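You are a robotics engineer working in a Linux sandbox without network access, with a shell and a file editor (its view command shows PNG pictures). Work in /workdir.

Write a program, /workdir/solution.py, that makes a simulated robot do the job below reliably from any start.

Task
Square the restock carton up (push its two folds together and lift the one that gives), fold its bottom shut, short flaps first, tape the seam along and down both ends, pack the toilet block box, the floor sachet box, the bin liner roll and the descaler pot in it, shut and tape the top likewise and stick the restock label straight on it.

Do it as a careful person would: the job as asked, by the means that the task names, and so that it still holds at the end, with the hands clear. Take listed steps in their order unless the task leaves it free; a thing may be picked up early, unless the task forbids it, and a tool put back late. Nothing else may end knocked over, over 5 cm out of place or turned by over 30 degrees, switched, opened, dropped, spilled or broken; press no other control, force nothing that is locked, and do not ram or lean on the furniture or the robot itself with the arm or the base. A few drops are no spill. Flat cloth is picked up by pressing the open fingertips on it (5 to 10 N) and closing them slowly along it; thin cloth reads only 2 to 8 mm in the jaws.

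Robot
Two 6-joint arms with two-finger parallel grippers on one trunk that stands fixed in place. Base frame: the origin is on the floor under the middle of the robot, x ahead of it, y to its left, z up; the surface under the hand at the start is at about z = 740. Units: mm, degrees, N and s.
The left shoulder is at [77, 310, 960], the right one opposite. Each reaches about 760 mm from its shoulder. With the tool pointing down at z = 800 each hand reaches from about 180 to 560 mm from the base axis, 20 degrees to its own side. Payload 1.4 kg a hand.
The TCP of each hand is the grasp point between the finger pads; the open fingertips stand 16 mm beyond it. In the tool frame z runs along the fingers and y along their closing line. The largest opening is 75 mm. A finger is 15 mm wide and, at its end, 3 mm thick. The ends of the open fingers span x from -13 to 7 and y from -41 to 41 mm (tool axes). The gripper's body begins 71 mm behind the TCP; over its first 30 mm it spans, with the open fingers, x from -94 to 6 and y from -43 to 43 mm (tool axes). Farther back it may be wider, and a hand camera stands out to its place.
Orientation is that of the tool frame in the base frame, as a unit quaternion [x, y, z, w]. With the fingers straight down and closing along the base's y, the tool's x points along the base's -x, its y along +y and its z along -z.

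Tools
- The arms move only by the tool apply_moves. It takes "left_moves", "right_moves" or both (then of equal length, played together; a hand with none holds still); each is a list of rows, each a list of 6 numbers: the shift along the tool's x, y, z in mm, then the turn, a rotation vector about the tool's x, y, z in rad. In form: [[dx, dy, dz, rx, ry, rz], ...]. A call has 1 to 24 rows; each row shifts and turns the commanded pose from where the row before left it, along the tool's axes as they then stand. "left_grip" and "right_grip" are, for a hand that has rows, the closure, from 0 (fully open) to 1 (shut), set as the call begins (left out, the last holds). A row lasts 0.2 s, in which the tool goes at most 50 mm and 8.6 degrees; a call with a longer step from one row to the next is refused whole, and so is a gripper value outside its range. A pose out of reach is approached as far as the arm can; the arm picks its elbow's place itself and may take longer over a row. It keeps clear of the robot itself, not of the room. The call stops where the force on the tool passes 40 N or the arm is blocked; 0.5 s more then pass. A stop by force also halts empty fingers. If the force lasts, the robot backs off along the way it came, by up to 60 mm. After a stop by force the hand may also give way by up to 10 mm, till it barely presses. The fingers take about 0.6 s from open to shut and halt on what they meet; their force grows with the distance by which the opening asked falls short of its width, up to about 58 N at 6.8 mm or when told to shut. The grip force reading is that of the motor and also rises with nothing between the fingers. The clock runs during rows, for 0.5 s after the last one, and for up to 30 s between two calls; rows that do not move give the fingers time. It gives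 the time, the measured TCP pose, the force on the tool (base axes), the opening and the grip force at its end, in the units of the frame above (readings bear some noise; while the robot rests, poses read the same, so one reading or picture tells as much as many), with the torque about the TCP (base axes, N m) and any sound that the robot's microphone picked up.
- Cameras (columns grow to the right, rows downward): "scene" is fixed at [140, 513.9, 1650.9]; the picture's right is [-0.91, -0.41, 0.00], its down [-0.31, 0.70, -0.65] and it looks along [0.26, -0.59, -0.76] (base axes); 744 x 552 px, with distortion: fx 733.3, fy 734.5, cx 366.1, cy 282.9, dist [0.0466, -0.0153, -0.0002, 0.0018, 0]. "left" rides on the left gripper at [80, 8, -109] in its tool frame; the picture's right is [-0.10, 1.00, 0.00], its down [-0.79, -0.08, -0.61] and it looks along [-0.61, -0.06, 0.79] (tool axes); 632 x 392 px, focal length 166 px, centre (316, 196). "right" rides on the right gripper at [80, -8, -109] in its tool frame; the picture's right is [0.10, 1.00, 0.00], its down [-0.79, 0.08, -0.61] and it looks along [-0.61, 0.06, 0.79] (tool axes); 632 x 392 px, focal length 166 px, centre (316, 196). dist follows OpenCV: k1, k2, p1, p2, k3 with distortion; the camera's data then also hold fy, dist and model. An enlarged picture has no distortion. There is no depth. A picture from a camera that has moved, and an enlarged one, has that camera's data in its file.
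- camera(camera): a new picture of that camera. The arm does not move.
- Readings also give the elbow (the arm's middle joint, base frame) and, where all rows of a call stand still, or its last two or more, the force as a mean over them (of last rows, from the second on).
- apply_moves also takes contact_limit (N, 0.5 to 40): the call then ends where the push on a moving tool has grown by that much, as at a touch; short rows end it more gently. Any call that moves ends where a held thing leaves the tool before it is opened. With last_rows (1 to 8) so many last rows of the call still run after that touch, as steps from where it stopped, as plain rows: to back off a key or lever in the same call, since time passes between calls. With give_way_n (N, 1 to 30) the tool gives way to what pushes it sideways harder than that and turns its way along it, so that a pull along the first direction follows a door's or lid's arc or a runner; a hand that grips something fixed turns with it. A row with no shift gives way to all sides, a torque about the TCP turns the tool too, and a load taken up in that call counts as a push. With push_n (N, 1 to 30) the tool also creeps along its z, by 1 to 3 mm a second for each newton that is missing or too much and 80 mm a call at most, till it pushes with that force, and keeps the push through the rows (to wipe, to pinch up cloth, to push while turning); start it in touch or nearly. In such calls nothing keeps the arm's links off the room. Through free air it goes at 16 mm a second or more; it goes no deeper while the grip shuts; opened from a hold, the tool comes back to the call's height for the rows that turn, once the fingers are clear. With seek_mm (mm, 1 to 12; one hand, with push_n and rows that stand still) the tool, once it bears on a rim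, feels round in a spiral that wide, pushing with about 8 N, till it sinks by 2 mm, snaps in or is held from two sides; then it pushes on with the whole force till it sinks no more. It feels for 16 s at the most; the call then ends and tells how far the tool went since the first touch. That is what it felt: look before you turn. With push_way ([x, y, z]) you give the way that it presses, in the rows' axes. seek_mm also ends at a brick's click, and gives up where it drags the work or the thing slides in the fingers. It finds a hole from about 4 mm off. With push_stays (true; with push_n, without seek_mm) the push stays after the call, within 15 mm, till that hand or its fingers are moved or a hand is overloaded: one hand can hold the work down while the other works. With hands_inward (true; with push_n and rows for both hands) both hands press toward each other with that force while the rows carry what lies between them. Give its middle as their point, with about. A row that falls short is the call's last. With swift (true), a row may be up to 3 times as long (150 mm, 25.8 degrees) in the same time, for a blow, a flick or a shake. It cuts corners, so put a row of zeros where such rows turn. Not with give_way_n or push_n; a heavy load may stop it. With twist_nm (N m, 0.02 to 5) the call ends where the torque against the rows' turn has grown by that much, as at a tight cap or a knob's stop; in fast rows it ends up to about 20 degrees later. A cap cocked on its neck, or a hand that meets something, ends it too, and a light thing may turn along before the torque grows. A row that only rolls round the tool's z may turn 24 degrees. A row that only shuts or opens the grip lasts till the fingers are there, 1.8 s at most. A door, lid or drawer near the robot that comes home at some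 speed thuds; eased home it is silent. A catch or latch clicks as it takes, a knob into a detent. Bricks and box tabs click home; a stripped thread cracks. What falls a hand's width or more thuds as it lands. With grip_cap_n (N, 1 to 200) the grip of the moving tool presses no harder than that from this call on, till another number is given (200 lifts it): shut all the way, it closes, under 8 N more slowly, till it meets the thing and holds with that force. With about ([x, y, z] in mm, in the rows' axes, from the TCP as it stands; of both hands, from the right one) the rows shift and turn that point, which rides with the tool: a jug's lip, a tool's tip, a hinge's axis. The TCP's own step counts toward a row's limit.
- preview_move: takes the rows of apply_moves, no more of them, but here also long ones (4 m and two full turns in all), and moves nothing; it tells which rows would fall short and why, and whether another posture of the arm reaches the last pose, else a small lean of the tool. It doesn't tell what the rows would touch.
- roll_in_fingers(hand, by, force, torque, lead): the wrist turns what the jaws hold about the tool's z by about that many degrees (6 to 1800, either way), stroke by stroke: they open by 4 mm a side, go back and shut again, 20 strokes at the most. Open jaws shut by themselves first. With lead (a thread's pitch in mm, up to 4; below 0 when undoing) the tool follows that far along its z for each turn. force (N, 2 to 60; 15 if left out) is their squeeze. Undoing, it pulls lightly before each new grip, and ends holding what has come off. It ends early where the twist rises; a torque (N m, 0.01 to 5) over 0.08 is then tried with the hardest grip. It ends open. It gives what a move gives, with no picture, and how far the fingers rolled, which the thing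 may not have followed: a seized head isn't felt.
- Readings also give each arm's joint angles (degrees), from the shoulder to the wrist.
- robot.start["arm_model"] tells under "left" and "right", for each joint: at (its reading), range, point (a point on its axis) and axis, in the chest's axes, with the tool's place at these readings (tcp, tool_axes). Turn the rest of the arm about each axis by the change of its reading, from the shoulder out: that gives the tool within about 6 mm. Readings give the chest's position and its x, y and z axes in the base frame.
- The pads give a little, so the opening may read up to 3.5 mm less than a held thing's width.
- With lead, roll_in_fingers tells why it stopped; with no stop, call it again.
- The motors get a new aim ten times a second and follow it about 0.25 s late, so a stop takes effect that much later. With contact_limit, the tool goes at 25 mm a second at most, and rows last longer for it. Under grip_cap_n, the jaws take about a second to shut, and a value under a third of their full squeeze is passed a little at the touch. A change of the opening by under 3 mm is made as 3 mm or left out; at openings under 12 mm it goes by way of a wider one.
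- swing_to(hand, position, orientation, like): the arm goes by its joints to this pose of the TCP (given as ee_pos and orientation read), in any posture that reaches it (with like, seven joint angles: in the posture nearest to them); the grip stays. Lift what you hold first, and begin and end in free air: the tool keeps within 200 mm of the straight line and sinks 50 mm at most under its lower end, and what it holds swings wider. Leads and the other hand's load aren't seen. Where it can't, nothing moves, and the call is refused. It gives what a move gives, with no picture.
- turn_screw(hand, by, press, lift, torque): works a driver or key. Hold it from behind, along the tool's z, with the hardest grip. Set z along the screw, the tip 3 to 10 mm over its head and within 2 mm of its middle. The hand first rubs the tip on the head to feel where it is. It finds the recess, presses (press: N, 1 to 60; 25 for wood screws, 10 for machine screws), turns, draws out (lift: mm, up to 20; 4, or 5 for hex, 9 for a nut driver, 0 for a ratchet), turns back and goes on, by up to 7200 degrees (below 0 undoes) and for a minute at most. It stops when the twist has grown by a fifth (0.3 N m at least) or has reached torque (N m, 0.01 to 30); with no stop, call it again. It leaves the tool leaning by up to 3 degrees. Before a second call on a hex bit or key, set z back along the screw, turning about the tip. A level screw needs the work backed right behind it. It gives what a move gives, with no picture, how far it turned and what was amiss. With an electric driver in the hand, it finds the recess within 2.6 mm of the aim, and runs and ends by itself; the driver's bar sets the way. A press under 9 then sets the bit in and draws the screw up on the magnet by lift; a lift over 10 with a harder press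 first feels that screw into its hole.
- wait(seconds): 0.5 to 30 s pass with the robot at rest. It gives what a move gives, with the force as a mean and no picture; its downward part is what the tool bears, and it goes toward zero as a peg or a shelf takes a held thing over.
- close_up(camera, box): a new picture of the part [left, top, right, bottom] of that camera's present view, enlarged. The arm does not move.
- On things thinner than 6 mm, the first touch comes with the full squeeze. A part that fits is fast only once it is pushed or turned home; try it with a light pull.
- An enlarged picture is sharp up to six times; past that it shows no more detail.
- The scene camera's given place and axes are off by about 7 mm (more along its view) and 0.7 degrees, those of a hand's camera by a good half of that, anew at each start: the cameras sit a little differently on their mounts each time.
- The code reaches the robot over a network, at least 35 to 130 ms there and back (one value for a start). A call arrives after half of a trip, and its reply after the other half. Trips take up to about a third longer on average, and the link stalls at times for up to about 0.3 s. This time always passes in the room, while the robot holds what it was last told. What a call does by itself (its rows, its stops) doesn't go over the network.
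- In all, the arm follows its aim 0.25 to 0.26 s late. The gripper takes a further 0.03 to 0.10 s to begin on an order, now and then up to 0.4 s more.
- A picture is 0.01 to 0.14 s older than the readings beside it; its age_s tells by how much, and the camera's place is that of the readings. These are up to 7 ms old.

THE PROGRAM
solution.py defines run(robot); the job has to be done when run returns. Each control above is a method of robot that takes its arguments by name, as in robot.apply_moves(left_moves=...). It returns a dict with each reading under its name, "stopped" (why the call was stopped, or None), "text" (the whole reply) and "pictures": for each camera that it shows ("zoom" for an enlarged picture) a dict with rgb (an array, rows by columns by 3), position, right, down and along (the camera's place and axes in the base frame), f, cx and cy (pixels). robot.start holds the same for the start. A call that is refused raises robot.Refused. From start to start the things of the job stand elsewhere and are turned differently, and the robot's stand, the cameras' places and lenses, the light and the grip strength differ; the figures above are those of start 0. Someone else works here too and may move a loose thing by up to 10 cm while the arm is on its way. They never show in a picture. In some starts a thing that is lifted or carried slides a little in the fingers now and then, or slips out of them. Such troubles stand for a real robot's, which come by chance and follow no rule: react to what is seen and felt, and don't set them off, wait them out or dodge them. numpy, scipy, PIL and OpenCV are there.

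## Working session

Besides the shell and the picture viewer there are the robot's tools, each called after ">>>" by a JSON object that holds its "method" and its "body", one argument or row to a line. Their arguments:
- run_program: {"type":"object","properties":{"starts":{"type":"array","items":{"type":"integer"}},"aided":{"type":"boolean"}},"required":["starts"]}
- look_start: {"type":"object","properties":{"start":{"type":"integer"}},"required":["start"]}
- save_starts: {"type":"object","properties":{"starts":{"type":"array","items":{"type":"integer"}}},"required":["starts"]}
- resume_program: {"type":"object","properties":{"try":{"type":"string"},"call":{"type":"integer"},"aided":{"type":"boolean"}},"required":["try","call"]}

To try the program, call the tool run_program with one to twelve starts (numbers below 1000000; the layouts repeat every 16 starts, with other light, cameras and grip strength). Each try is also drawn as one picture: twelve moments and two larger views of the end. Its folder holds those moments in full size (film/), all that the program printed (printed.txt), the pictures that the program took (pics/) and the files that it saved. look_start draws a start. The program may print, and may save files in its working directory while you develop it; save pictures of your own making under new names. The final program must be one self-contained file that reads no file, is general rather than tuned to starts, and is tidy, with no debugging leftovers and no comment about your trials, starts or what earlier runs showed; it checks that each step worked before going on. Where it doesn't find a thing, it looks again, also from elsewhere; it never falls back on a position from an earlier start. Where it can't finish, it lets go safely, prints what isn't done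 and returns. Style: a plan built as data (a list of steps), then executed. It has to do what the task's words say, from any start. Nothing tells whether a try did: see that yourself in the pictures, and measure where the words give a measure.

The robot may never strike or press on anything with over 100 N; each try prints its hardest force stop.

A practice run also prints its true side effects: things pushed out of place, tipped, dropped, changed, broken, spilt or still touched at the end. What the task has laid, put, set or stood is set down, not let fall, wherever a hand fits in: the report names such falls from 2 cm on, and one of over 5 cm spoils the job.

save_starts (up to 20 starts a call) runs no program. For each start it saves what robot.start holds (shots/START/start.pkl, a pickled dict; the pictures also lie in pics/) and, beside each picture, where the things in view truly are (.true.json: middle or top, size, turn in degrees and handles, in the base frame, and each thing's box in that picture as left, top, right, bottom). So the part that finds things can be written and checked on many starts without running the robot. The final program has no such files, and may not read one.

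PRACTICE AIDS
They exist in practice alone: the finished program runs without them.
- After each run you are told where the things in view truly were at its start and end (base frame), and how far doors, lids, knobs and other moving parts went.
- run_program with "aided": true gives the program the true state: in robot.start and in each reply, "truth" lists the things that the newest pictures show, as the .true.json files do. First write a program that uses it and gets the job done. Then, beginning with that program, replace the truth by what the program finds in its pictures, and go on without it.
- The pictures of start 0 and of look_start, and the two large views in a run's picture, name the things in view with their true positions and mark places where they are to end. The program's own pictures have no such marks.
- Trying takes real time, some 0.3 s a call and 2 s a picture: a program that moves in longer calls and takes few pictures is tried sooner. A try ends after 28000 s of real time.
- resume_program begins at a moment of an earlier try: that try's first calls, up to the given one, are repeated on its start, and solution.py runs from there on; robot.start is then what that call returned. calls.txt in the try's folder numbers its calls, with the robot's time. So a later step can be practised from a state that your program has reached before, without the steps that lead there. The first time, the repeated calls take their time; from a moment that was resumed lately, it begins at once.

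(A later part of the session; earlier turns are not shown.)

```bash
cd /workdir && wc -l core.py sight.py carton.py scene.py job.py devjob.py build.py && nproc && cat job.py | sed -n 1,420p
```

```text
   430 core.py
   396 sight.py
   179 carton.py
   557 scene.py
   826 job.py
   114 devjob.py
    42 build.py
  2544 total
2
from scene import *
from itertools import islice


class Opening(Carrying):
    """Making room, squaring the carton up and turning it."""

    @staticmethod
    def beside(path, point, way):
        """Where a fingertip comes in, presses at a point of a thing that goes along a path, and leaves;
        and the ways in which it presses. The path rests for two moments at either end."""
        ways, back, over = path[:, :3, :3] @ way, np.zeros((len(path), 1)), np.zeros((len(path), 1))
        back[[0, 1, -2, -1]], over[[0, -1]] = 19, 30
        return place(path, point) - back * ways + over * UP, ways

    def clamp(self, tracks, ways, force, width=0):
        """Take the carton between the hands, lead it along their tracks and let it go."""
        left, right = self.arms
        self.gather([tracks[left][0], tracks[right][0]], (width, width))
        for arm in self.arms:
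            arm.point = TIP - np.sign(tracks[arm][2, :3, 1] @ ways[arm][2]) * np.array([0, width / 2, 0])
        self.move({arm: track[1:3] for arm, track in tracks.items()}, mm=9)
        if max(arm.working[2] - place(arm.aim, arm.point)[2] for arm in self.arms) > 16:
            raise Failed('a finger has come down on the carton')
        spans = []
        for k in range(2, len(tracks[left]) - 2):
            self.move({arm: track[k] for arm, track in tracks.items()}, {arm: force * ways[arm][k] for arm in tracks}, mm=13, deg=4)
            spans.append(np.linalg.norm(left.working - right.working))
            if k % 2: self.watch(f'clamped {spans[-1]:.0f}', 650, (left.tip + right.tip) / 2)
            if spans[-1] < spans[0] - 8 - force:
                raise Failed('the carton has slipped from between the hands')
        self.unclamp(tracks)
        left.point = right.point = TIP

    def unclamp(self, tracks):
        self.move({arm: [arm.now, *shifted(arm.now, (track[-2:] - track[-3])[:, :3, 3])] for arm, track in tracks.items()},
                  dict.fromkeys(tracks, np.zeros((3, 3))), mm=10)

    def sliding(self, name, goal, grips, steep):
        """The tracks in which two fingertips slide a thing over the table, the ways in which they press, and the score.
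        The grips give each hand a point on the thing and a way to press."""
        path = np.array([between(self.at[name], goal, t) for t in np.linspace(-0.5, 1.5, 9).clip(0, 1)])
        room, tracks, ways, scores = [[*TRUNK, *self.room(name), *self.shape(T)] for T in path], {}, {}, []
        others = [block(pose(point), (150, 150, 2000)) for point in place(path, grips[1][0])]
        for arm, grip in zip(self.arms, grips):
            points, ways[arm] = self.beside(path, *grip)
            bite = ways[arm] @ STANCES[:, :, 2].T + 0.35 * (ways[arm] @ STANCES[:, :, 0].T).clip(None, 0)
            tracks[arm], score = arm.stroke(points, [near + [other] for near, other in zip(room, others)], arm.hand(0, 20),
                                            4 * unit(ways[arm] - steep * UP) @ STANCES[:, :, 2].T - 1e5 * (bite < -0.1))
            others = [arm.body(T, 0, 55) for T in tracks[arm]]
            scores.append(score)
        return tracks, ways, min(scores)

    def move_carton(self, goal):
        tracks, ways, score = self.sliding('carton', goal, [([side * (LONG / 2 + 5), 45, 10], [-side, 0, 0]) for side in (1, -1)], 0.6)
        self.note('shove', 'both', 'score', score, tracks[self.left][2, :3, 2], tracks[self.right][2, :3, 2])
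        if score <= 0:
            raise Failed('the hands cannot reach to slide the carton')
        self.clamp(tracks, ways, 8)
        self.box = goal
        self.look('carton', 50, 20)

    def dragging(self, goal):
        """Ways to slide the flat carton by two spots on its top, the handiest first."""
        x, y = grid(np.arange(100, -261, -60), [-100, -30, 30, 100])
        spots = np.c_[x, y, 0 * x + 8]
        ends = place(np.array([self.at['flat carton'], goal]), spots)
        strain = [np.abs(np.linalg.norm(ends[..., :2] - [60, 300 * arm.side], axis=-1) - 360).max(0) ** 2 / 1e4
                  + (260 - ends[..., 0].min(0)).clip(0) / 20 + np.abs(y) / 200 for arm in self.arms]
        costs = strain[0][:, None] + strain[1] + np.abs(ends[0, :, None, 1] - ends[0, :, 1] - 280) / 40
        for pair in np.transpose(np.unravel_index(np.argsort(costs, axis=None)[:3], costs.shape)):
            self.note('spots', spots[pair, :2].ravel())
            yield self.sliding('flat carton', goal, [(spot, -UP) for spot in spots[pair]], 0)

    def move_flat(self, goal, tracks):
        """Press two fingertips on the flat carton and draw it along."""
        self.gather([track[0] for track in tracks.values()], (0, 0))
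        self.confirm('flat carton')
        self.move({arm: track[1:3] for arm, track in tracks.items()}, mm=9)
        self.move({arm: track[2] for arm, track in tracks.items()}, dict.fromkeys(tracks, -5 * UP))
        self.watch('pressed', 650, goal[:3, 3])
        ways = {arm: np.diff(place(track[2:-2], TIP), axis=0) for arm, track in tracks.items()}
        self.move({arm: track[3:-2] for arm, track in tracks.items()},
                  {arm: 2.2 * way / np.linalg.norm(way, axis=1, keepdims=True).clip(4) - 5 * UP for arm, way in ways.items()}, mm=9, deg=4)
        self.watch('drawn', 650, goal[:3, 3])
        self.unclamp(tracks)
        self.at['flat carton'] = goal
        self.look('flat carton', 60, 25)

    def squaring(self, flat):
        """For each hand: the best track along which to open a flat carton, the point that does it, and its score."""
        along, near = flat[:3, 0], flat[:3, 1]
        inward, away, flip = grid([24, 30, 36, 43], np.arange(-10, 51, 6), [1, -1])
        arc = np.array([0, 30, 60, 90, 115, 140])
        paths = {self.left: [[FOLD_A + 12, 0, 60], [FOLD_A + 12, 0, 1], [FOLD_A - 5, 0, 1]],
                 self.right: np.r_[[[FOLD_C - 22, 0, 60], [FOLD_C - 22, 0, 0]], np.c_[FOLD_B - 175 * cos(arc), 0 * arc, 7 + 165 * sin(arc)]]}
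        plans = {}
        for arm, path in paths.items():
            way = -UP - arm.side * np.outer(np.tan(np.radians(inward)), along) - np.outer(np.tan(np.radians(away)), near)
            point = TIP - np.outer(flip, [0, 20, 0]) * (arm is self.right)
            tracks = pose(place(flat, path), axes(way, flip[:, None] * near)[:, None], point[:, None])
            scores = arm.rate(tracks, [[*TRUNK, *self.room('flat carton')]] * len(path), arm.hand(40 * (arm is self.right), 35))
            liking = -np.abs(away - 16) / 80 - np.abs(inward - (43 if arm is self.left else 30)) / 25
            k = np.argmax(np.where(scores > 0, scores.clip(None, 1) + liking, scores - 9))
            plans[arm] = tracks[k], point[k], min(scores[k], (arm.strength(tracks[k, 1], -arm.side * along) - 14) / 3.5)
        return plans

    def squarable(self, flat):
        return min(score for _, _, score in self.squaring(flat).values())

    def choose_station(self):
        """The spot nearest to the arms' favourite where the carton has room to stand and turn."""
        spots = np.transpose(grid(np.arange(400, 490, 10), np.arange(-190, -80, 10), [TABLE + 20]))
        lack = (140 - self.inside(spots)).clip(0) + (185 - clearance(spots[:, None] + [NONE, 40 * UP], 0, self.room('flat carton')[1:])).clip(0)
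        self.station = spots[np.argmin(2 * lack + np.linalg.norm(spots[:, :2] - STATION, axis=1)), :2]

    def flat_move(self):
        """The nearest pose to which the flat carton can be slid and at which both hands reach its folds well, and the hands' tracks."""
        flat = self.at['flat carton']
        x, y, turn = grid(*[np.arange(-200, 201, 25)] * 2, np.arange(-45, 46, 15))
        poses = pose(flat[:3, 3] + np.c_[x, y, 0 * x], spin(UP, turn) @ flat[:3, :3])
        rim = dotted(rectangle(FOLD_C, FOLD_A, -136, 136, 4), 60)[0]
        here, there, room = place(flat, rim), place(poses, rim), self.room('flat carton')[1:]
        away, gap = np.linalg.norm(there - here, axis=-1).mean(1), clearance(here, 0, room)
        free = np.all([clearance(here + t * (there - here), 0, room) > min(30, gap + 30 * t) for t in (0.25, 0.5, 0.75, 1)], 0)
        free &= (self.inside(there).min(1) > -20) & (away > 1)
        goals = (goal for goal in poses[free][np.argsort(away[free])] if self.squarable(goal) > 1.1)
        for goal in islice(goals, 10):
            self.note('flat goal', step(flat, goal) * [1, 1, 1, 57, 57, 57])
            for tracks, _, score in self.dragging(goal):
                self.note('nudge', 'both', 'score', score, tracks[self.left][2, :3, 2], tracks[self.right][2, :3, 2])
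                if score > 0.4:
                    return goal, tracks
        raise Failed('there is no place to square the carton up')

    def clear_goods(self, flats, hands=()):
        """Move the goods that lie where the hands, the flat carton or the opened one need room, or that it would shut in."""
        keep_out = [*self.keep_out(), *hands] + [block(flat, (440, 300, 200), [-80, 0, 0]) for flat in flats]
        with self.without('flat carton', *GOODS):
            keep_out += [arm.body(plan[0][1], 40, 15) for arm, plan in self.squaring(flats[-1]).items()]
            guns = [T for T in (self.at['tape gun'], self.gun_readying()[3]) if T is not None]
        keep_out += [(place(T, GUN[:, :3]), GUN[:, 3] + 32) for T in guns]
        box = self.facing(self.station, UPRIGHT, PACKING)
        for name in [*GOODS] * 2:
            later = max(self.on_table(arm, name, self.at[name][None], self.grips(name)[0], carton(box, WIDEST)).max()
                        for arm in self.arms)
            if self.intrusion(name, keep_out) > 5 or later < 0.2:
                way = self.staging(name, box, keep_out, 0.45)
                if way[0] > 0.12:
                    self.carry(name, *way)

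    def make_room(self):
        """Choose where the carton is to stand, clear the goods from there and slide the flat carton within reach."""
        if 'carton' in self.at:
            return
        if self.attempt > 1:
            self.ready_gun()
        for _ in range(4):
            flat = self.at['flat carton']
            with self.without(*GOODS):
                self.choose_station()
                if self.squarable(flat) > 0.5:
                    break
                goal, tracks = self.flat_move()
            self.clear_goods([between(flat, goal, t) for t in np.linspace(0, 1, 4)],
                             [arm.body(T, 0, 15) for arm, track in tracks.items() for T in track[1:-1:2]])
            self.move_flat(goal, tracks)
        self.clear_goods([self.at['flat carton']])
        self.choose_station()
        self.note('station', self.station)

    def square_up(self):
        """Push the two folds together, lift the one that gives, and bend the walls over till they stay square."""
        left, right = self.arms
        if 'carton' in self.at:
            return
        plans = self.squaring(self.at['flat carton'])
        self.note('square', 'both', 'score', min(plan[2] for plan in plans.values()))
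        if min(score for _, _, score in plans.values()) < 0.25:
            raise Failed('the hands cannot reach the folds')
        self.gather([track[0] for track, _, _ in plans.values()], (0, 40))
        self.confirm('flat carton')
        flat, right.point = self.at['flat carton'], plans[right][1]
        along = flat[:3, 0]

        def to(arm, point):
            return pose(point, plans[arm][0][0, :3, :3], arm.point)

        def arc(angles, lower=0):
            angles, lower = np.asarray(angles), np.asarray(lower)
            return to(right, fold + np.outer(172 - 172 * cos(angles) - 0.5 * lower, along) + np.outer(172 * sin(angles) - lower, UP))

        def squeeze(force, track):
            track = np.reshape(track, (-1, 4, 4))
            self.move({left: [left.aim] * len(track), right: track}, {left: -force * along - 8 * UP, right: force * along}, mm=4)
            if (right.working - place(right.aim, right.point)) @ along > 12 + force:
                self.slips += 1
                raise Failed('a fingertip has slipped off its fold')
            return np.linalg.norm(left.working - right.working)

        spots = {left: place(flat, [FOLD_A + 11, 0, 0]), right: place(flat, [FOLD_C - 16, 0, 0])}
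        self.move({arm: to(arm, spot + np.outer([25, 8], UP)) for arm, spot in spots.items()}, mm=10)
        self.move({arm: to(arm, spot) for arm, spot in spots.items()}, dict.fromkeys(self.arms, -2 * UP), mm=3)
        table = right.working[2]
        self.note('table', left.working, right.working)
        if max(table, left.working[2]) > TABLE + 12:
            raise Failed('a fingertip has not come down on the table')
        self.move({left: to(left, left.working), right: to(right, right.working + 6 * UP)}, {left: -8 * UP, right: NONE})
        fold = np.r_[(left.working - (FOLD_A - FOLD_C + 4) * along)[:2], table + 5]
        self.go(right, to(right, fold), mm=4)
        self.go(right, to(right, fold + 3 * along), push=3 * along, mm=4)
        fold, hardest, miss = right.working - 1.5 * along, min(24, *[arm.strength(arm.now, -arm.side * along) for arm in self.arms]), 0
        hook = np.outer([-10, -12, -10, -4, 2], along) + np.outer([4, 24, 0, 0, 0], UP)
        for rise in np.array([7.5, 8.5, 6.5, 9.2]) - 0.8 * (self.slips % 3):
            fold[2] = table + rise
            for _ in range(8):
                self.go(right, to(right, fold + hook - miss * UP), push=np.zeros((5, 3)), mm=6)
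                self.note(rise, right.working - fold, 'miss', miss)
                if abs(right.working[2] - fold[2]) < 1:
                    break
                miss += 0.7 * (right.working[2] - fold[2])
            squeeze(4, right.aim)
            shut = squeeze(10, to(right, right.working - 1.5 * along + UP))
            squeeze(hardest, shifted(right.aim, 10 * UP))
            self.go(right, arc([8, 14]), mm=4)
            squeeze(10, arc([22, 30]))
            span = squeeze(6, arc([37, 44, 50], [1, 4, 7]))
            self.watch('lifted', 600, flat[:3, 3] - 85 * along)
            self.note(shut, span)
            if span < shut - 29:
                break
            squeeze(4, arc([40, 30, 20, 10, 0]))
        else:
            raise Failed('the flat carton does not give')
        flat = shifted(flat, along * ((left.working - flat[:3, 3]) @ along - FOLD_A))
        angles = np.arange(55, 91, 5)
        forces = np.interp(angles, [35, 60, 90], [7, 4, 3])[:, None] * along
        self.move({left: [left.aim] * len(angles), right: arc(angles, np.interp(angles, [35, 80], [0, 20]))},
                  {left: -forces - 6 * UP, right: forces - 3 * UP}, mm=15)
        self.move({left: left.aim, right: right.aim}, {left: NONE, right: along - 12 * UP})
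        if right.miss > 40:
            squeeze(3, arc(np.arange(80, -1, -10)))
            raise Failed('the carton has not opened')
        self.flat, self.form = self.at.pop('flat carton'), Form(corner=80)
        self.box = pose(place(flat, [-15, 0, WIDE / 2]), axes(flat[:3, 1], along))
        self.go(left, shifted(left.aim, 25 * along + 30 * UP))
        self.park(left)
        self.watch('pressed', 600, flat[:3, 3] + 80 * UP)
        self.go(right, shifted(arc(np.arange(95, 141, 5), 18), -10 * along), push=-5 * UP, mm=10)
        self.watch('over', 600, flat[:3, 3] + 80 * UP)
        self.go(right, shifted(arc(np.arange(135, 84, -5), 18), -10 * along), push=-2 * UP, mm=15)
        self.go(right, [shifted(right.aim, 25 * UP - 8 * along), shifted(right.aim, 55 * UP - 50 * along)], push=NONE, mm=12)
        right.point = TIP
        self.box = shifted(self.box, -30 * along)
        self.look('carton', 50, 15)

    def stand_up(self, height, turn):
        """Tip the carton, which lies open toward the robot, upright by its upper long flap."""
        arm, goal = self.right, self.facing(self.station, height, turn)
        if self.box[2, 2] > 0.5:
            return
        edge = np.array([0, WIDE / 2 + 2, TABLE - goal[2, 3]])
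        lying = goal @ pose(edge, spin([1, 0, 0], -90), edge)
        self.note('off lying', step(lying, self.box) * [1, 1, 1, 57, 57, 57])
        if self.form.corner == 90 and self.attempt and self.astray(lying, 90):
            self.move_carton(lying)
        here = pose(place(self.box, edge), self.box[:3, :3])
        there = pose(place(goal, edge), goal[:3, :3] @ spin([1, 0, 0], -90))
        pivots = np.array([here] * 4 + [shifted(here, 22 * UP), shifted(there, 22 * UP)] + [there] * 5)
        skew, flip = grid(np.arange(-45, 46, 15), [1, -1])
        corners = np.transpose(grid([-122, 122], [-87], [edge[2], 50]))
        plans = []
        for tip, top in zip(*grid([28, 36, 45], [62, 70, 80, 90])):
            angles = np.r_[0, 0, tip / 2, tip, tip, 50, 50, top, (top + 90) / 2, 90, 90]
            boxes = pivots @ pose(NONE, spin([1, 0, 0], angles), edge)
            loose = spin([-1, 0, 0], angles - angles.clip(tip, top))
            jaws = loose @ (spin([0, 1, 0], skew) @ axes(-UP, flip[:, None] * [1, 0, 0]))[:, None]
            tracks = boxes @ pose([-WIDE / 2 * cos(self.form.corner), -WIDE / 2, RIM[3] + 62], jaws)
            tracks[:, [0, -1]] = tracks[:, [0, -1]] @ pose(-55 * UP)
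            scores = arm.rate(tracks, [[*TRUNK, *self.room(), *self.shape(T)[:-2]] for T in boxes], arm.hand(50))
            scores = np.minimum(scores, 0.5 + clearance(place(boxes, corners), 0, self.room()[1:]).min() / 30)
            merit = np.where(scores > 0, scores.clip(None, 0.8) - np.abs(skew) / 200 + (tip + top) / 150, scores - 9)
            plans.append((merit.max(), tracks[merit.argmax()], top))
        merit, track, top = max(plans, key=lambda plan: plan[0])
        self.note('stand up', 'right', 'score', merit, 'top', top, 'z', track[0, :3, 2].round(1))
        if merit < -1:
            raise Failed('the right hand cannot reach to stand the carton up')
        self.park(self.left)
        self.reach(arm, track[0], 60)
        track[:5] = self.confirm('carton', [arm]) @ track[:5]
        self.go(arm, track[1:4], mm=11)
        self.pinch(arm)
        self.watch('pinched')
        self.maybe = [(goal, self.form)]
        self.go(arm, track[4:7], mm=15, deg=4)
        self.go(arm, track[7], mm=10, deg=3)
        self.watch('tipped')
        self.go(arm, arm.aim, width=18)
        self.go(arm, track[8:10], mm=10)
        self.go(arm, arm.aim, width=44)
        self.go(arm, shifted(track[10], 10 * UP), mm=14)
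        self.box, self.maybe = goal, [(lying, self.form)]
        self.look('carton', 40, 15)
        if self.box[2, 2] < 0.5:
            raise Failed('the carton has fallen back')

    def turn_over(self):
        """Clamp the carton's end walls with the pads of two fingers, close to the near side so that its weight
        helps, give it a quarter turn and set it down on its side."""
        if not self.form.taped:
            return
        goal = self.facing(self.station + [30, 0], self.box[2, 3], TURNING)
        if self.astray(goal):
            self.move_carton(goal)
        start, form, axis = self.box @ pose(NONE, spin([1, 0, 0], 180)), Form(lower=SHUT), np.array([0, -56, 9])
        roll, height, part = np.transpose([(0, 127, 0)] * 3 + [(6, 160, 0.1), (22, 194, 0.2), (45, 210, 0.2), (68, 202, 0.2),
                                                              (84, 174, 0.2)] + [(90, 141, 1)] * 3)
        spots = place(start, axis) + part[:, None] * (goal[:3, 3] - place(start, axis))
        path = pose(np.c_[spots[:, :2], TABLE + height], spin(start[:3, 0], roll) @ start[:3, :3], axis)
        tracks, ways = {}, {}
        for arm in self.arms:
            points, ways[arm] = self.beside(path, axis + [arm.side * (LONG / 2 + 2), 0, 0], [-arm.side, 0, 0])
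            facing = STANCES[:, :, 1] @ ways[arm][0]
            most, k = grid([48, 56], np.flatnonzero(np.abs(facing) > 0.62))
            turns = spin(start[:3, 0], np.minimum(roll, most[:, None])) @ STANCES[k, None]
            pads = TIP - np.outer(np.sign(facing[k]), [0, 37, 0])
            clear = pose(points - 14 * ways[arm], turns, pads[:, None])
            track = self.best(arm, clear, [carton(T, form) for T in path], arm.hand(74), 'turn the carton', most / 100)
            tracks[arm] = shifted(track, 14 * ways[arm])
            self.note(ways[arm][0] @ track[0, :3, :3], np.degrees(np.linalg.norm(step(track[0], track[-1])[3:])))
        edge = np.array([0, WIDE / 2 + 2, -TOP])
        self.maybe = [(path[-1], form), (path[-1] @ pose(edge, spin([1, 0, 0], 90), edge), form)]
        self.clamp(tracks, ways, 10, 74)
        self.maybe[0], self.box, self.form = (self.box, self.form), path[-1], form
        self.watch('set down')
        self.look('carton', 50, 15)
        if self.form.taped:
            raise Failed('the carton has not turned')


class Closing(Opening):
    """Folding and taping the upper end of the carton."""

    def flap_point(self, k, angles, radii, along, out=5):
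        """Points just outside (or inside) an upper flap at these angles, and the ways in which a finger presses there."""
        frames = self.box @ flap_frame(k, angles) @ pose(np.stack(np.broadcast_arrays(out, along, radii), -1))
        return frames[:, :3, 3], -np.sign(out) * frames[:, :3, 0]

    def taping_pose(self):
        return self.facing(np.array([max(self.station[0], STATION[0]), self.station[1]]), self.box[2, 3], TAPING)

    def bears(self, arm, what):
        """Check that a hand which presses on the flaps has come down to the carton's top, and no farther."""
        self.note('bears', arm.name, place(np.linalg.inv(self.box), arm.tip) - TOP * UP)
        if not -22 < arm.tip[2] - self.box[2, 3] - TOP < 22:
            raise Failed(f'{what} not lie flat')

    def pinch_track(self, k, angles, others, boxes=None):
        """Poses in which the left hand holds the end of a long flap at these angles; first and last stand back."""
        side, boxes = 1 if k == 2 else -1, np.array([self.box] * len(angles)) if boxes is None else boxes
        skew, flip = grid(np.arange(30, 91, 5), [1, -1])
        jaws = pose([0, -100 * side, 64], spin([side, 0, 0], skew) @ axes(-UP, flip[:, None] * [0, 1, 0]))
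        tracks = boxes @ flap_frame(k, np.array(angles)) @ jaws[:, None]
        tracks[:, [0, -1]] = tracks[:, [0, -1]] @ pose(-50 * UP)
        shapes = [self.shape(T, upper=(90, 90, *self.form.upper[2:])) for T in boxes]
        shapes = [shape[:3 * k + 1] + shape[3 * k + 2:] + more for shape, more in zip(shapes, others)]
        return self.best(self.left, tracks, shapes, self.left.hand(24, 20), 'hold a long flap')

    def astride(self, faces, shapes, gape):
        """Bring each hand, with open jaws, over its flap. Returns the tracks in which the pad of one finger, which does
        not slip as its back would, follows the points on that flap's face; and the ways in which the pads press."""
        room, faces, plans = [[*TRUNK, *self.room(), *shape] for shape in shapes], dict(zip(self.arms, faces)), []
        for order in (self.arms, self.arms[::-1]):
            others, tracks, scores = [block(self.box, (300, 300, 2000), [-160 * order[0].side, 0, 0])] * len(room), {}, []
            for arm in order:
                points, ways = faces[arm]
                facing = STANCES[:, :, 1] @ ways[0]
                liking = 6 * (ways @ STANCES[:, :, 2].T).clip(None, 0.2) + 3 * np.abs(facing) - 1e5 * (np.abs(facing) < 0.6)
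                tracks[arm], score = arm.stroke(points, [near + [other] for near, other in zip(room, others)], arm.hand(gape, 30),
                                                liking, TIP - np.outer(np.sign(facing), [0, gape / 2, 0]))
                others = [arm.body(T, gape, 40) for T in tracks[arm]]
                scores.append(score)
            plans.append((min(scores), tracks))
        score, tracks = max(plans, key=lambda plan: plan[0])
        self.note('astride', 'both', 'score', score, *[(faces[arm][1][k] @ tracks[arm][k, :3, :3] * 10).round() for arm in self.arms for k in (2, -1)])
        if score < -0.4:
            raise Failed('the hands cannot reach the flaps')
        self.gather([tracks[arm][0] for arm in self.arms], (gape, gape))
        moved = self.confirm('carton')
        return {arm: moved @ tracks[arm] for arm in self.arms}, {arm: ways for arm, (_, ways) in faces.items()}

    def spread(self):
        """Bend both long flaps outward at once, so that they are out of the way of the short ones and of the goods.
        On a further try, each in turn gets the longer lever."""
        lean, angles = self.form.upper, np.array([21, 21, 2, -12, -23, -34, -45])
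        if lean[0] > 30 or lean[2] < 0 and not self.attempt:
            return
        self.restore(PACKING)
        levers = (68, 68) if not self.attempt else (74, 52) if self.attempt % 2 else (52, 74)
        faces = [self.flap_point(k, angles, np.r_[115, [lever] * 6], 5 - 0.7 * (90 - self.form.corner), -2) for k, lever in zip((2, 3), levers)]
        tracks, ways = self.astride(faces, [self.shape(upper=(*lean[:2], a, a)) for a in angles.clip(None, 0)], 66)
        self.reform(upper=(*lean[:2], SPREAD, SPREAD))
        self.move(tracks, {arm: np.outer(np.interp(-angles, [0, 15], [0, 1]), 8 * way[2] - 3.5 * UP) for arm, way in ways.items()}, mm=8)
        self.watch('spread')
        self.move({arm: [track[2], track[1], shifted(track[0], 10 * ways[arm][2] + 15 * UP)] for arm, track in tracks.items()},
                  dict.fromkeys(self.arms, np.zeros((3, 3))), mm=12)
        self.watch('free')

    def fold_short(self):
        """Bend both short flaps in at once, so far that they spring back to lie nearly flat. The pads
        press a little toward the sharper corners, which brings a skewed carton square."""
        if min(self.form.upper[:2]) > 50:
            return
        self.restore(FOLDING)
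        angles, long = np.r_[-8, -8, np.linspace(0, 120, 10)], self.form.upper[2:]
        radii, along = np.r_[115, np.interp(angles[1:], [45, 120], [68, 60])], np.interp(self.form.corner, [60, 85, 90], [24, 10, 0])
        shapes = [self.shape(upper=(*[max(a, 0) + 8] * 2, 0, 0), corner=90) for a in angles]
        tracks, ways = self.astride([self.flap_point(k, angles, radii, along, 2) for k in (0, 1)], shapes, 36)
        forces = np.interp(angles, [0, 15, 60, 100], [0, 3.5, 7, 5])[:, None]
        self.maybe = [(self.box, self.form._replace(upper=(68, 68, *long), corner=90))]
```

```bash
cd /workdir && sed -n 420,826p job.py
```

```text
        self.maybe = [(self.box, self.form._replace(upper=(68, 68, *long), corner=90))]
        for part in (slice(5), slice(5, None)):
            self.move({arm: track[part] for arm, track in tracks.items()}, {arm: (way * forces)[part] for arm, way in ways.items()}, mm=8)
            self.watch('short in')
            lags = [(place(arm.aim, TIP) - arm.tip) @ way[part][-1] for arm, way in ways.items()]
            self.note('lag', np.array(lags))
            if max(lags) > 40 or sum(lags) > (60 if part.start else 24):
                raise Failed('a short flap is caught')
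        self.form = self.maybe.pop()[1]
        self.move({arm: shifted(arm.aim, 75 * UP + 10 * arm.side * self.box[:3, 0]) for arm in self.arms}, dict.fromkeys(self.arms, NONE), mm=15)
        self.watch('free')
        before = self.box
        self.look('carton')
        if abs(step(before, self.box)[0]) > 32:
            self.expect((0, 68, *long), (68, 0, *long))
            raise Failed('a short flap has pushed the carton away')

    def bend_near(self):
        """Hold both short flaps down with the right hand while the left bends the near flap over them
        and draws the carton round by it."""
        left, right = self.arms
        if self.form.upper[2] > 20:
            return
        self.restore(FOLDING)
        goal, box = self.taping_pose(), self.box
        head, lean = np.arange(-20, 21, 5), self.form.upper[2]
        bar = pose(place(box, [56, -15, RIM[0] + 2]), leaning(heading(box[:3, 0]) + head, 39, 180), TIP)
        bar = self.best(right, shifted(bar[:, None], np.outer([50, 0], UP)), [self.shape(upper=(115, 115, 0, -60))] * 2,
                        right.hand(0, 20), 'hold the short flaps', -np.abs(head) / 20)
        boxes = np.array([box] * 6 + [between(box, goal, 0.5)] + [goal] * 3)
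        track = self.pinch_track(2, [lean, lean, 20, 38, 66, 38, 38, 38, 57, 57], [[right.body(bar[1], 0)]] * 4 + [[]] * 6, boxes)
        self.gather([track[0], bar[0]], (50, 0))
        self.go(left, track[1], mm=15)
        self.pinch(left)
        self.go(left, track[1], push=-7 * UP)
        self.go(right, bar[1], push=-3 * UP, mm=8)
        self.watch('barred')
        self.expect((88, 88, 26, self.form.upper[3]))
        self.go(left, track[2:4], push=-6 * UP, mm=6, deg=3)
        self.go(right, shifted(bar[1] @ pose(-20 * UP), 80 * UP), push=NONE, mm=12)
        self.go(left, track[4], push=-5 * UP, mm=6, deg=3)
        self.reform(upper=(88, 88, 55, self.form.upper[3]))
        self.maybe = []
        self.watch('bent')
        self.go(left, track[5], push=NONE, mm=8, deg=4)
        self.box, self.maybe = goal, [(box, self.form)]
        self.go(left, track[6:8], mm=10, deg=3)
        self.go(left, track[8], push=-5 * UP, mm=6, deg=3)
        self.watch('turned')
        self.look('carton', 40, 20, [right])

    def shut_near(self):
        """Press the near flap shut with the right hand, once the carton stands as taping needs it."""
        left, right = self.arms
        goal = self.taping_pose()
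        self.note('off goal', step(goal, self.box) * [1, 1, 1, 57, 57, 57])
        if self.astray(goal) or self.aside()[1] < 0.25:
            self.let_go()
            self.move_carton(goal)
        angles = np.r_[np.linspace(self.form.upper[2] - 24, 57, 3), 70, 80, 90]
        points, ways = self.flap_point(2, angles, 64, 70)
        forces = ways * np.array([0, 0, 3, 5, 6, 9])[:, None]
        shapes = [self.shape(upper=(90, 90, max(a, self.form.upper[2]) + 8, self.form.upper[3])) + [left.body()] for a in angles]
        shapes[-1].append(left.body(self.shutting([])[-1], 44))
        track = self.stroke(right, points, shapes, right.hand(0, 20), 'fold a long flap')
        self.reach(right, track[0], 0)
        self.go(right, track[1:3], push=forces[1:3], mm=8)
        if left.push.any():
            self.go(left, left.aim, push=NONE, width=30)
            self.go(left, left.aim @ pose(-50 * UP), mm=12)
        self.go(right, track[3:], push=forces[3:], mm=8)
        self.watch('near shut')
        self.bears(right, 'the near flap does')
        self.reform(upper=(90, 90, 90, self.form.upper[3]))
        self.look('carton', arms=[left])

    def bend_far(self):
        """Bend the far flap in with the left hand, far enough to stay leaning."""
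        left, right = self.arms
        lean = self.form.upper[3]
        if lean > 0:
            return
        track = self.pinch_track(3, [lean, lean, 25, 50, 70, 50, 30, 30], [[right.body()]] * 8)
        self.reach(left, track[0], 50)
        self.go(left, track[1], mm=15)
        self.pinch(left)
        self.expect((88, 88, 55, 28))
        self.go(left, track[2:5], push=np.outer([-5, -5, -5], UP), mm=6, deg=3)
        self.form, self.maybe = self.form._replace(upper=(90, 90, 90, 28)), []
        self.watch('bent')
        self.go(left, track[5:7], push=NONE, mm=8, deg=4)
        self.go(left, left.aim, width=30)
        self.go(left, track[7], mm=12)

    def shutting(self, others):
        """The track in which the open left hand comes down astride the far flap and shuts it with the outer finger."""
        points, ways = self.flap_point(3, np.r_[8, 8, 30, 45, 60, 75, 90], np.r_[105, [64] * 6], 85)
        points += np.outer([33, 33, 22, 22, 22, 22, 22], self.box[:3, 1]) + 2 * ways
        tilt, flip = grid(np.arange(0, 61, 10), [0, 180])
        tracks = pose(points, leaning(heading(self.box[:3, 0]) + 180, tilt, flip)[:, None], TIP)
        return self.best(self.left, tracks, [self.shape(upper=SHUT) + others] * 7, self.left.hand(44, 25), 'hold the flaps')

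    def shut_far(self):
        """Shut the far flap with the left hand, which then bears on both sides of the seam."""
        left, right = self.arms
        track, ways = self.shutting([right.body()]), self.flap_point(3, np.arange(30, 91, 15), 64, 85)[1]
        self.reach(left, track[0], 66)
        self.go(left, track[1], mm=12)
        self.go(left, track[2:], push=ways * np.array([0, 2.5, 5, 6.5, 10])[:, None], width=44, mm=8)
        self.move({left: left.aim, right: right.aim}, {left: -15 * UP, right: NONE})
        self.go(right, shifted(right.aim, 40 * UP), mm=12)
        self.watch('held')
        self.bears(left, 'the long flaps do')
        self.reform(upper=SHUT)
        self.look('carton', arms=[right])

    def gun_seat(self):
        """How the tape gun sits between the pads, going by the dark ring on its roll."""
        view, seat = self.snap(self.right, (66, 0, 566, 310)), np.zeros(3)
        ring = cv2.morphologyEx(np.log(view.rgb[..., 0] + np.float32(6)), cv2.MORPH_BLACKHAT, np.ones((11, 11))).clip(0, 1)
        for mm, counts in ((1.5, (16, 3, 26)), (0.6, (4, 4, 4)), (0.2, (5, 5, 5))):
            seats = seat + np.transpose(grid(*[np.arange(-n, n + 1) * mm for n in counts])) * [1, 1, 0.64]
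            where = view.pixels(GUN_RING, self.right.now @ np.linalg.inv(slipped(seats)))
            fits = sample(cv2.GaussianBlur(ring, (0, 0), 0.7 + 1.5 * mm), where).mean(1)
            seat = seats[fits.argmax()]
        self.note('seat', seat, fits.max())
        if fits.max() < 0.3:
            raise Failed('the tape gun does not sit right in the jaws')
        return seat

    def follow_gun(self, first):
        """Allow for how far the tape gun has slipped since it sat as at first. Returns by how much it has turned."""
        name, arm, grip, origin = self.held
        slip = (self.gun_seat() - first) * [1, 0, 1]
        self.hold(name, arm, slipped(slip * (np.abs(slip) > [3, 0, 1.5])), origin)
        arm.point = place(np.linalg.inv(self.held[2]), NONE)
        if not np.allclose(grip, self.held[2]):
            self.go(arm, arm.aim @ np.linalg.inv(grip) @ self.held[2], mm=7, deg=3)
        return abs(slip[2])

    def take_gun(self):
        """Bring the tape gun before the near end wall; if it turns in the jaws on the way, take it anew. Returns how it sat."""
        for allowed in (8, 8, 14):
            self.grasp('tape gun', self.right, TAPING_GRIP)
            seat = self.gun_seat()
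            self.go(self.right, shifted(self.right.aim, 60 * UP), mm=15)
            self.reach(self.right, gun_pose(self.box, -165, -66, 80) @ TAPING_GRIP)
            if self.follow_gun(seat) < allowed:
                return seat
            self.set_down()
        raise Failed('the tape gun keeps turning in the jaws')

    def roll(self, frame, path, hold, cant=0):
        """Lead the gun's roller along rows of (x, z, lean, push along the seam, push down), while the left
        hand keeps the carton where it is. Returns how often the tape was heard to unroll."""
        left, right, seam = self.left, self.right, frame[:3, 0]
        x, z, lean, along, down = np.transpose(path)
        self.move({right: gun_pose(frame, x, z, lean, cant) @ self.held[2], left: [left.aim] * len(x)},
                  {right: np.outer(along, seam) - np.outer(down, UP), left: -np.outer(0.65 * along, seam) - hold * UP}, mm=7, deg=3)
        self.roller(path[-1])
        if right.miss > 28:
            raise Failed('the roller is stuck')
        return self.heard.count('rip')

    def aside(self, grip=TAPING_GRIP):
        """The best pose for the left hand to hold the carton out of the tape gun's way, and its score."""
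        left, right, box = self.left, self.right, self.box
        ahead = [(10, 10, 95), (60, 10, 110), (112, 10, 128), (144, 0, 145), (134, -20, 155), (134, -62, 155), (140, -60, 115)]
        guns = np.array([gun_pose(box, *row) for row in ahead])
        obstacles = [right.body(T @ grip, 22, 70) for T in guns] + [(place(T, GUN[:, :3]), GUN[:, 3] + 10) for T in guns]
        x, k = grid([20, 60, 95], np.flatnonzero(STANCES[:, 2, 2] < -0.5))
        spots = pose(place(box, np.c_[x, 0 * x - 55, 0 * x + TOP + 2]), STANCES[k], TIP)
        scores = left.rate(spots[:, None], [[*TRUNK, *self.room(), *self.shape(upper=SHUT), *obstacles]], left.hand(0, 30))
        best = np.argmax(np.where(scores > 0, scores - x / 200, scores - 1))
        self.note('aside', 'left', 'score', scores[best])
        return spots[best], scores[best]

    def hold_aside(self):
        """Move the left hand from the seam to where the tape gun can pass it."""
        left, box, (hold, score) = self.left, self.box, self.aside(self.held[2])
        if score < -0.8:
            raise Failed('the left hand has no room to hold the carton')
        self.go(left, left.aim, push=NONE)
        self.go(left, shifted(left.aim, 25 * UP + 10 * box[:3, 0]), mm=10)
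        self.reach(left, shifted(hold, 25 * UP), 0)
        self.go(left, hold, mm=8)
        self.go(left, hold, push=-8 * UP)
        self.watch('half')

    def tape(self):
        """Roll one strip up the near end wall, along the seam and down the far end wall, and cut it there."""
        left, right, box, seat = self.left, self.right, self.box, self.take_gun()
        self.roll(box, [(-135, -66, 80, 0, 0), (-133, -66, 80, 5, 0)], 15)
        frame = box @ pose([place(np.linalg.inv(box), right.working)[0] + 133, 0, 0])
        near = self.roll(frame, [(-133, -7, 80, 5, -0.8)], 15)
        if not near:
            raise Failed('the tape does not take on the end wall')
        self.roll(frame, [(-135, -7, 80, 0, 0), (-141, 0, 82, 0, 0), (-139, 20, 85, 0, 0), (-128, 28, 88, 0, 0), (-111, 28, 90, 0, 0)], 15)
        self.follow_gun(seat)
        along = self.roll(frame, [(-111, 14, 90, 0, 1), (-111, 11, 90, 0, 7)], 12)
        frame = frame @ pose([0, 0, place(np.linalg.inv(box), right.working)[2] - TOP - 11])
        along += self.roll(frame, [(-60, 11, 92, 0.5, 7)], 12) + self.roll(frame, [(10, 11, 95, 0.5, 7)], 12)
        self.hold_aside()
        self.follow_gun(seat)
        along += self.roll(frame, [(112, 11, 128, 0.5, 7)], 8)
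        self.roll(frame, [(112, 12, 130, 0, 0), (120, 24, 134, 0, 0), (140, 20, 140, 0, 0), (150, 2, 148, 0, 0), (148, -16, 155, 0, 0)], 12, 3)
        far = self.roll(frame, [(136, -16, 155, 0, 0), (134, -16, 155, -4.5, 0)], 15, 3)
        frame = frame @ pose([place(np.linalg.inv(frame), right.working)[0] - 134, 0, 0])
        far += self.roll(frame, [(134, -66, 155, -4.5, 0.5)], 15, 3)
        self.note('rips', near, along, far)
        for lean in (130, 122, 114):
            self.roll(frame, [(max(136, 122 + 12 * cos(lean) + 28.6 * sin(lean)), -64, lean, -4.5, 0)], 15)
            if 'snap' in self.heard:
                break
        self.roll(frame, [(140, -62, lean, 0, 0), (160, -50, 125, 0, 0), (165, 35, 115, 0, 0)], 5)
        self.go(left, left.aim, push=NONE)
        self.go(left, shifted(left.aim, 40 * UP), mm=10)
        self.reform(taped=True)
        self.watch('taped')
        self.park(left)
        self.follow_gun(seat)
        self.set_down()
        views = self.look('carton', 40, 15)
        self.watch('taped2', 400)
        seam = self.shows(views, place(self.box, dotted(rectangle(-115, 115, -8, 8, TOP), 10)[0]), 'orange')
        self.note('seam', seam)
        if seam < 0.6 or not along or not far:
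            raise Failed('the tape does not cover the seam and both ends')


class Job(Closing):
    """The whole job."""

    def labelling(self, box):
        """The best way to lay the label on the carton at this pose: its score, the arm and the grip."""
        tilt, skew, flip = grid([15, 22, 29, 36], np.arange(-45, 46, 15), [1, -1])
        grips = pose([0, -44, 0], spin(UP, skew) @ axes(np.c_[0 * tilt, cos(tilt), -sin(tilt)], flip[:, None] * [1, 0, 0]), TIP)
        picks, puts, ways = self.at['label'] @ grips, box @ LABEL_PLACE @ grips, []
        room = [[*TRUNK, *self.room(), *self.shape(box)]] * 3
        for arm in self.arms:
            scores = np.minimum(*[arm.rate(np.stack([T @ pose(-50 * UP), T, shifted(T, 70 * UP)], 1), room, arm.hand(width, bare))
                                  for T, width, bare in ((picks, 24, 30), (puts, 10, 50))])
            scores = np.where(scores > 0, scores.clip(None, 0.9) - np.abs(skew) / 100 - np.abs(tilt - 25) / 100, scores - 1)
            ways.append((scores.max(), arm, grips[scores.argmax()]))
        return max(ways, key=lambda way: way[0])

    def present(self):
        """Move the carton to where a hand can lay the label on it."""
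        x, y, turn = grid([-40, 0, 40], [-80, -40, 0], [75, 90, 105])
        boxes = pose(np.c_[self.station + np.c_[x, y], 0 * x + UPRIGHT], spin(UP, turn))
        rim = place(boxes, dotted(rectangle(-122, 122, -87, 87, 0), 60)[0])
        boxes = boxes[(clearance(rim, 0, self.room()[1:]) > 20) & (self.inside(rim).min(1) > 0)]
        merits = [self.labelling(box)[0] - np.linalg.norm(step(self.box, box) * [1, 1, 1, 0, 0, 100]) / 600 for box in boxes]
        if merits and max(merits) > self.labelling(self.box)[0] + 0.1:
            self.move_carton(boxes[np.argmax(merits)])

    def peel_label(self):
        """Pinch the label by its free end and lift it off its feeder."""
        if self.label:
            return
        score, arm, grip = self.labelling(self.box)
        self.note('label', arm.name, 'score', score, grip[:3, 2])
        if score < -1:
            raise Failed('no hand can bring the label to the carton')
        self.park(self.other(arm))
        self.reach(arm, self.at['label'] @ grip @ pose(-50 * UP), 26)
        self.confirm('label', [arm])
        pick = self.at['label'] @ grip
        self.go(arm, pick, mm=10)
        self.settle(arm, place(pick, TIP))
        self.go(arm, arm.aim, width=0)
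        self.watch('pinched', 300, pick[:3, 3], arm.name)
        self.go(arm, shifted(pick, 95 * UP), mm=6)
        self.watch('peeled', 300, arm.tip, arm.name)
        points = place(self.at['label'], filled(LABEL))
        left_behind = self.shows(self.glance(points, arms=[arm]), points, 'white')
        self.note('left behind', left_behind)
        if left_behind > 0.7:
            raise Failed('the label is still on its feeder')
        x, y = grid([-30, 0, 30], [0, 30])
        arm.held = np.c_[place(np.linalg.inv(grip), np.c_[x, y - 10, -25 - y]), np.full(6, 22)]
        self.label = arm, grip

    def dabbing(self, arm, points, others):
        """The best track in which a fingertip comes down on these points of the label, and its score."""
        points = place(self.box @ LABEL_PLACE, np.c_[points, np.zeros(len(points))])
        stances = STANCES[STANCES[:, 2, 2] < -0.5]
        tracks = pose(points, stances[:, None], TIP)
        scores = arm.rate(tracks, [[*TRUNK, *self.room(), *self.shape(), *others]] * len(points), arm.hand(0, 30))
        scores = np.where(scores > 0, scores.clip(None, 1) - stances[:, 2, 2], scores)
        self.note('dab', arm.name, 'score', scores.max(), stances[scores.argmax(), :, 2])
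        return tracks[scores.argmax()], scores.max()

    def press(self, arm, T):
        self.go(arm, [shifted(T, 22 * UP), shifted(T, 6 * UP)], mm=16)
        self.go(arm, [T, T], push=np.outer([2, 7], -UP))

    def lift(self, arm):
        self.go(arm, [arm.aim, shifted(arm.aim, 22 * UP)], push=np.zeros((2, 3)), mm=11)

    def lay_label(self):
        """Bring the label's hanging end down on the carton first, lay the rest after it, and hold it
        down with the other hand while the fingers come off its glue."""
        if not self.label:
            return
        arm, grip = self.label
        helper, droop = self.other(arm), np.array([60, 44, 33, 22, 11, 0])
        way = self.box @ LABEL_PLACE @ pose(np.c_[0 * droop, 97 - 97 * cos(droop.clip(0, 44)), 105 * sin(droop)]) @ grip
        self.reach(arm, way[0])
        self.watch('over', 400)
        arm.held = NOTHING
        self.go(arm, way[1:], mm=6)
        self.go(arm, arm.aim, push=-3 * UP)
        self.watch('laid', 400)
        track, score = self.dabbing(helper, [(0, 30)], [arm.body(width=12, berth=60)])
        if score > 0:
            self.reach(helper, shifted(track[0], 22 * UP), 0)
            self.press(helper, track[0])
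        self.go(arm, arm.aim, push=NONE, width=12)
        self.label = None
        self.watch('opened', 400)
        self.go(arm, [way[-1] @ pose(-25 * UP), way[-1] @ pose(-60 * UP)], mm=6)
        self.watch('let go', 400)
        self.lift(helper)

    def smooth_label(self):
        """Press the label down all over, and see that it lies on the carton's top."""
        self.clear()
        self.look('carton')
        points = [(0, 0), (24, -38), (-24, -38), (-24, 0), (-24, 38), (24, 38), (24, 0)]
        arm, (track, score) = max(((arm, self.dabbing(arm, points, [])) for arm in self.arms), key=lambda way: way[1][1])
        if score <= 0:
            raise Failed('no hand can reach the label')
        self.reach(arm, shifted(track[0], 22 * UP), 0)
        for T in track:
            self.press(arm, T)
            self.lift(arm)
        self.watch('dabbed', 400)
        T, shares, _ = MODELS['stuck label'].fit(self.look('carton'), self.box @ LABEL_PLACE, 30, 20)
        off = step(self.box @ LABEL_PLACE, T)
        self.note('stuck', off[:2], np.degrees(off[5]), shares * 100)
        if shares[0] < 0.6:
            raise Failed('the label is not on the carton')
        if abs(np.degrees(off[5])) > 8:
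            print(f'The label is stuck {abs(np.degrees(off[5])):.0f} degrees askew.')


class Step(NamedTuple):
    what: str
    action: Callable
    args: tuple = ()
    back: int = 0       # how many earlier steps a failure undoes


def closing(end):
    return [Step('lay the tape gun ready', Job.ready_gun),
            Step(f'spread the long {end} flaps', Job.spread),
            Step(f'fold the short {end} flaps in', Job.fold_short, back=1),
            Step(f'bend the near {end} flap over them', Job.bend_near, back=1),
            Step(f'shut the near {end} flap', Job.shut_near),
            Step(f'bend the far {end} flap', Job.bend_far, back=1),
            Step(f'shut the far {end} flap', Job.shut_far, back=2),
            Step(f'tape the {end}', Job.tape, back=7)]


PLAN = [Step('find the things', Job.take_stock),
        Step('make room for the carton', Job.make_room),
        Step('square the carton up', Job.square_up, back=1),
        Step('stand it bottom up', Job.stand_up, (ON_FLAPS, FOLDING)),
        *closing('bottom'),
        Step('lay the carton on its side', Job.turn_over),
        Step('stand it on its bottom', Job.stand_up, (UPRIGHT, PACKING)),
        Step('spread the long top flaps', Job.spread),
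        *[Step(f'pack the {name}', Job.pack, (name,)) for name in GOODS],
        *closing('top'),
        Step('put the tape gun back', Job.return_gun),
        Step('turn the carton for the label', Job.present),
        Step('peel the label off', Job.peel_label),
        Step('lay the label on the carton', Job.lay_label),
        Step('press the label down', Job.smooth_label),
        Step('draw the hands clear', Job.clear)]
TRIES = 5


def execute(job, k=0):
    failures = [0] * len(PLAN)
    while k < len(PLAN):
        what, action, args, back = PLAN[k]
        job.attempt = sum(failures[k:k + 2])
        job.begin(k, what)
        try:
            action(job, *args)
            k += 1
        except Exception as trouble:
            print(f'Could not {what}: {trouble}.')
            job.trouble(trouble)
            failures[k] += 1
            job.recover()
            if failures[k] == TRIES:
                print('Not done: ' + '; '.join(later.what for later in PLAN[k:]) + '.')
                return
            k = k - back if 'carton' in job.at else min(k, 1)
    print('The job is done.')


def run(robot):
    execute(Job(robot))
```

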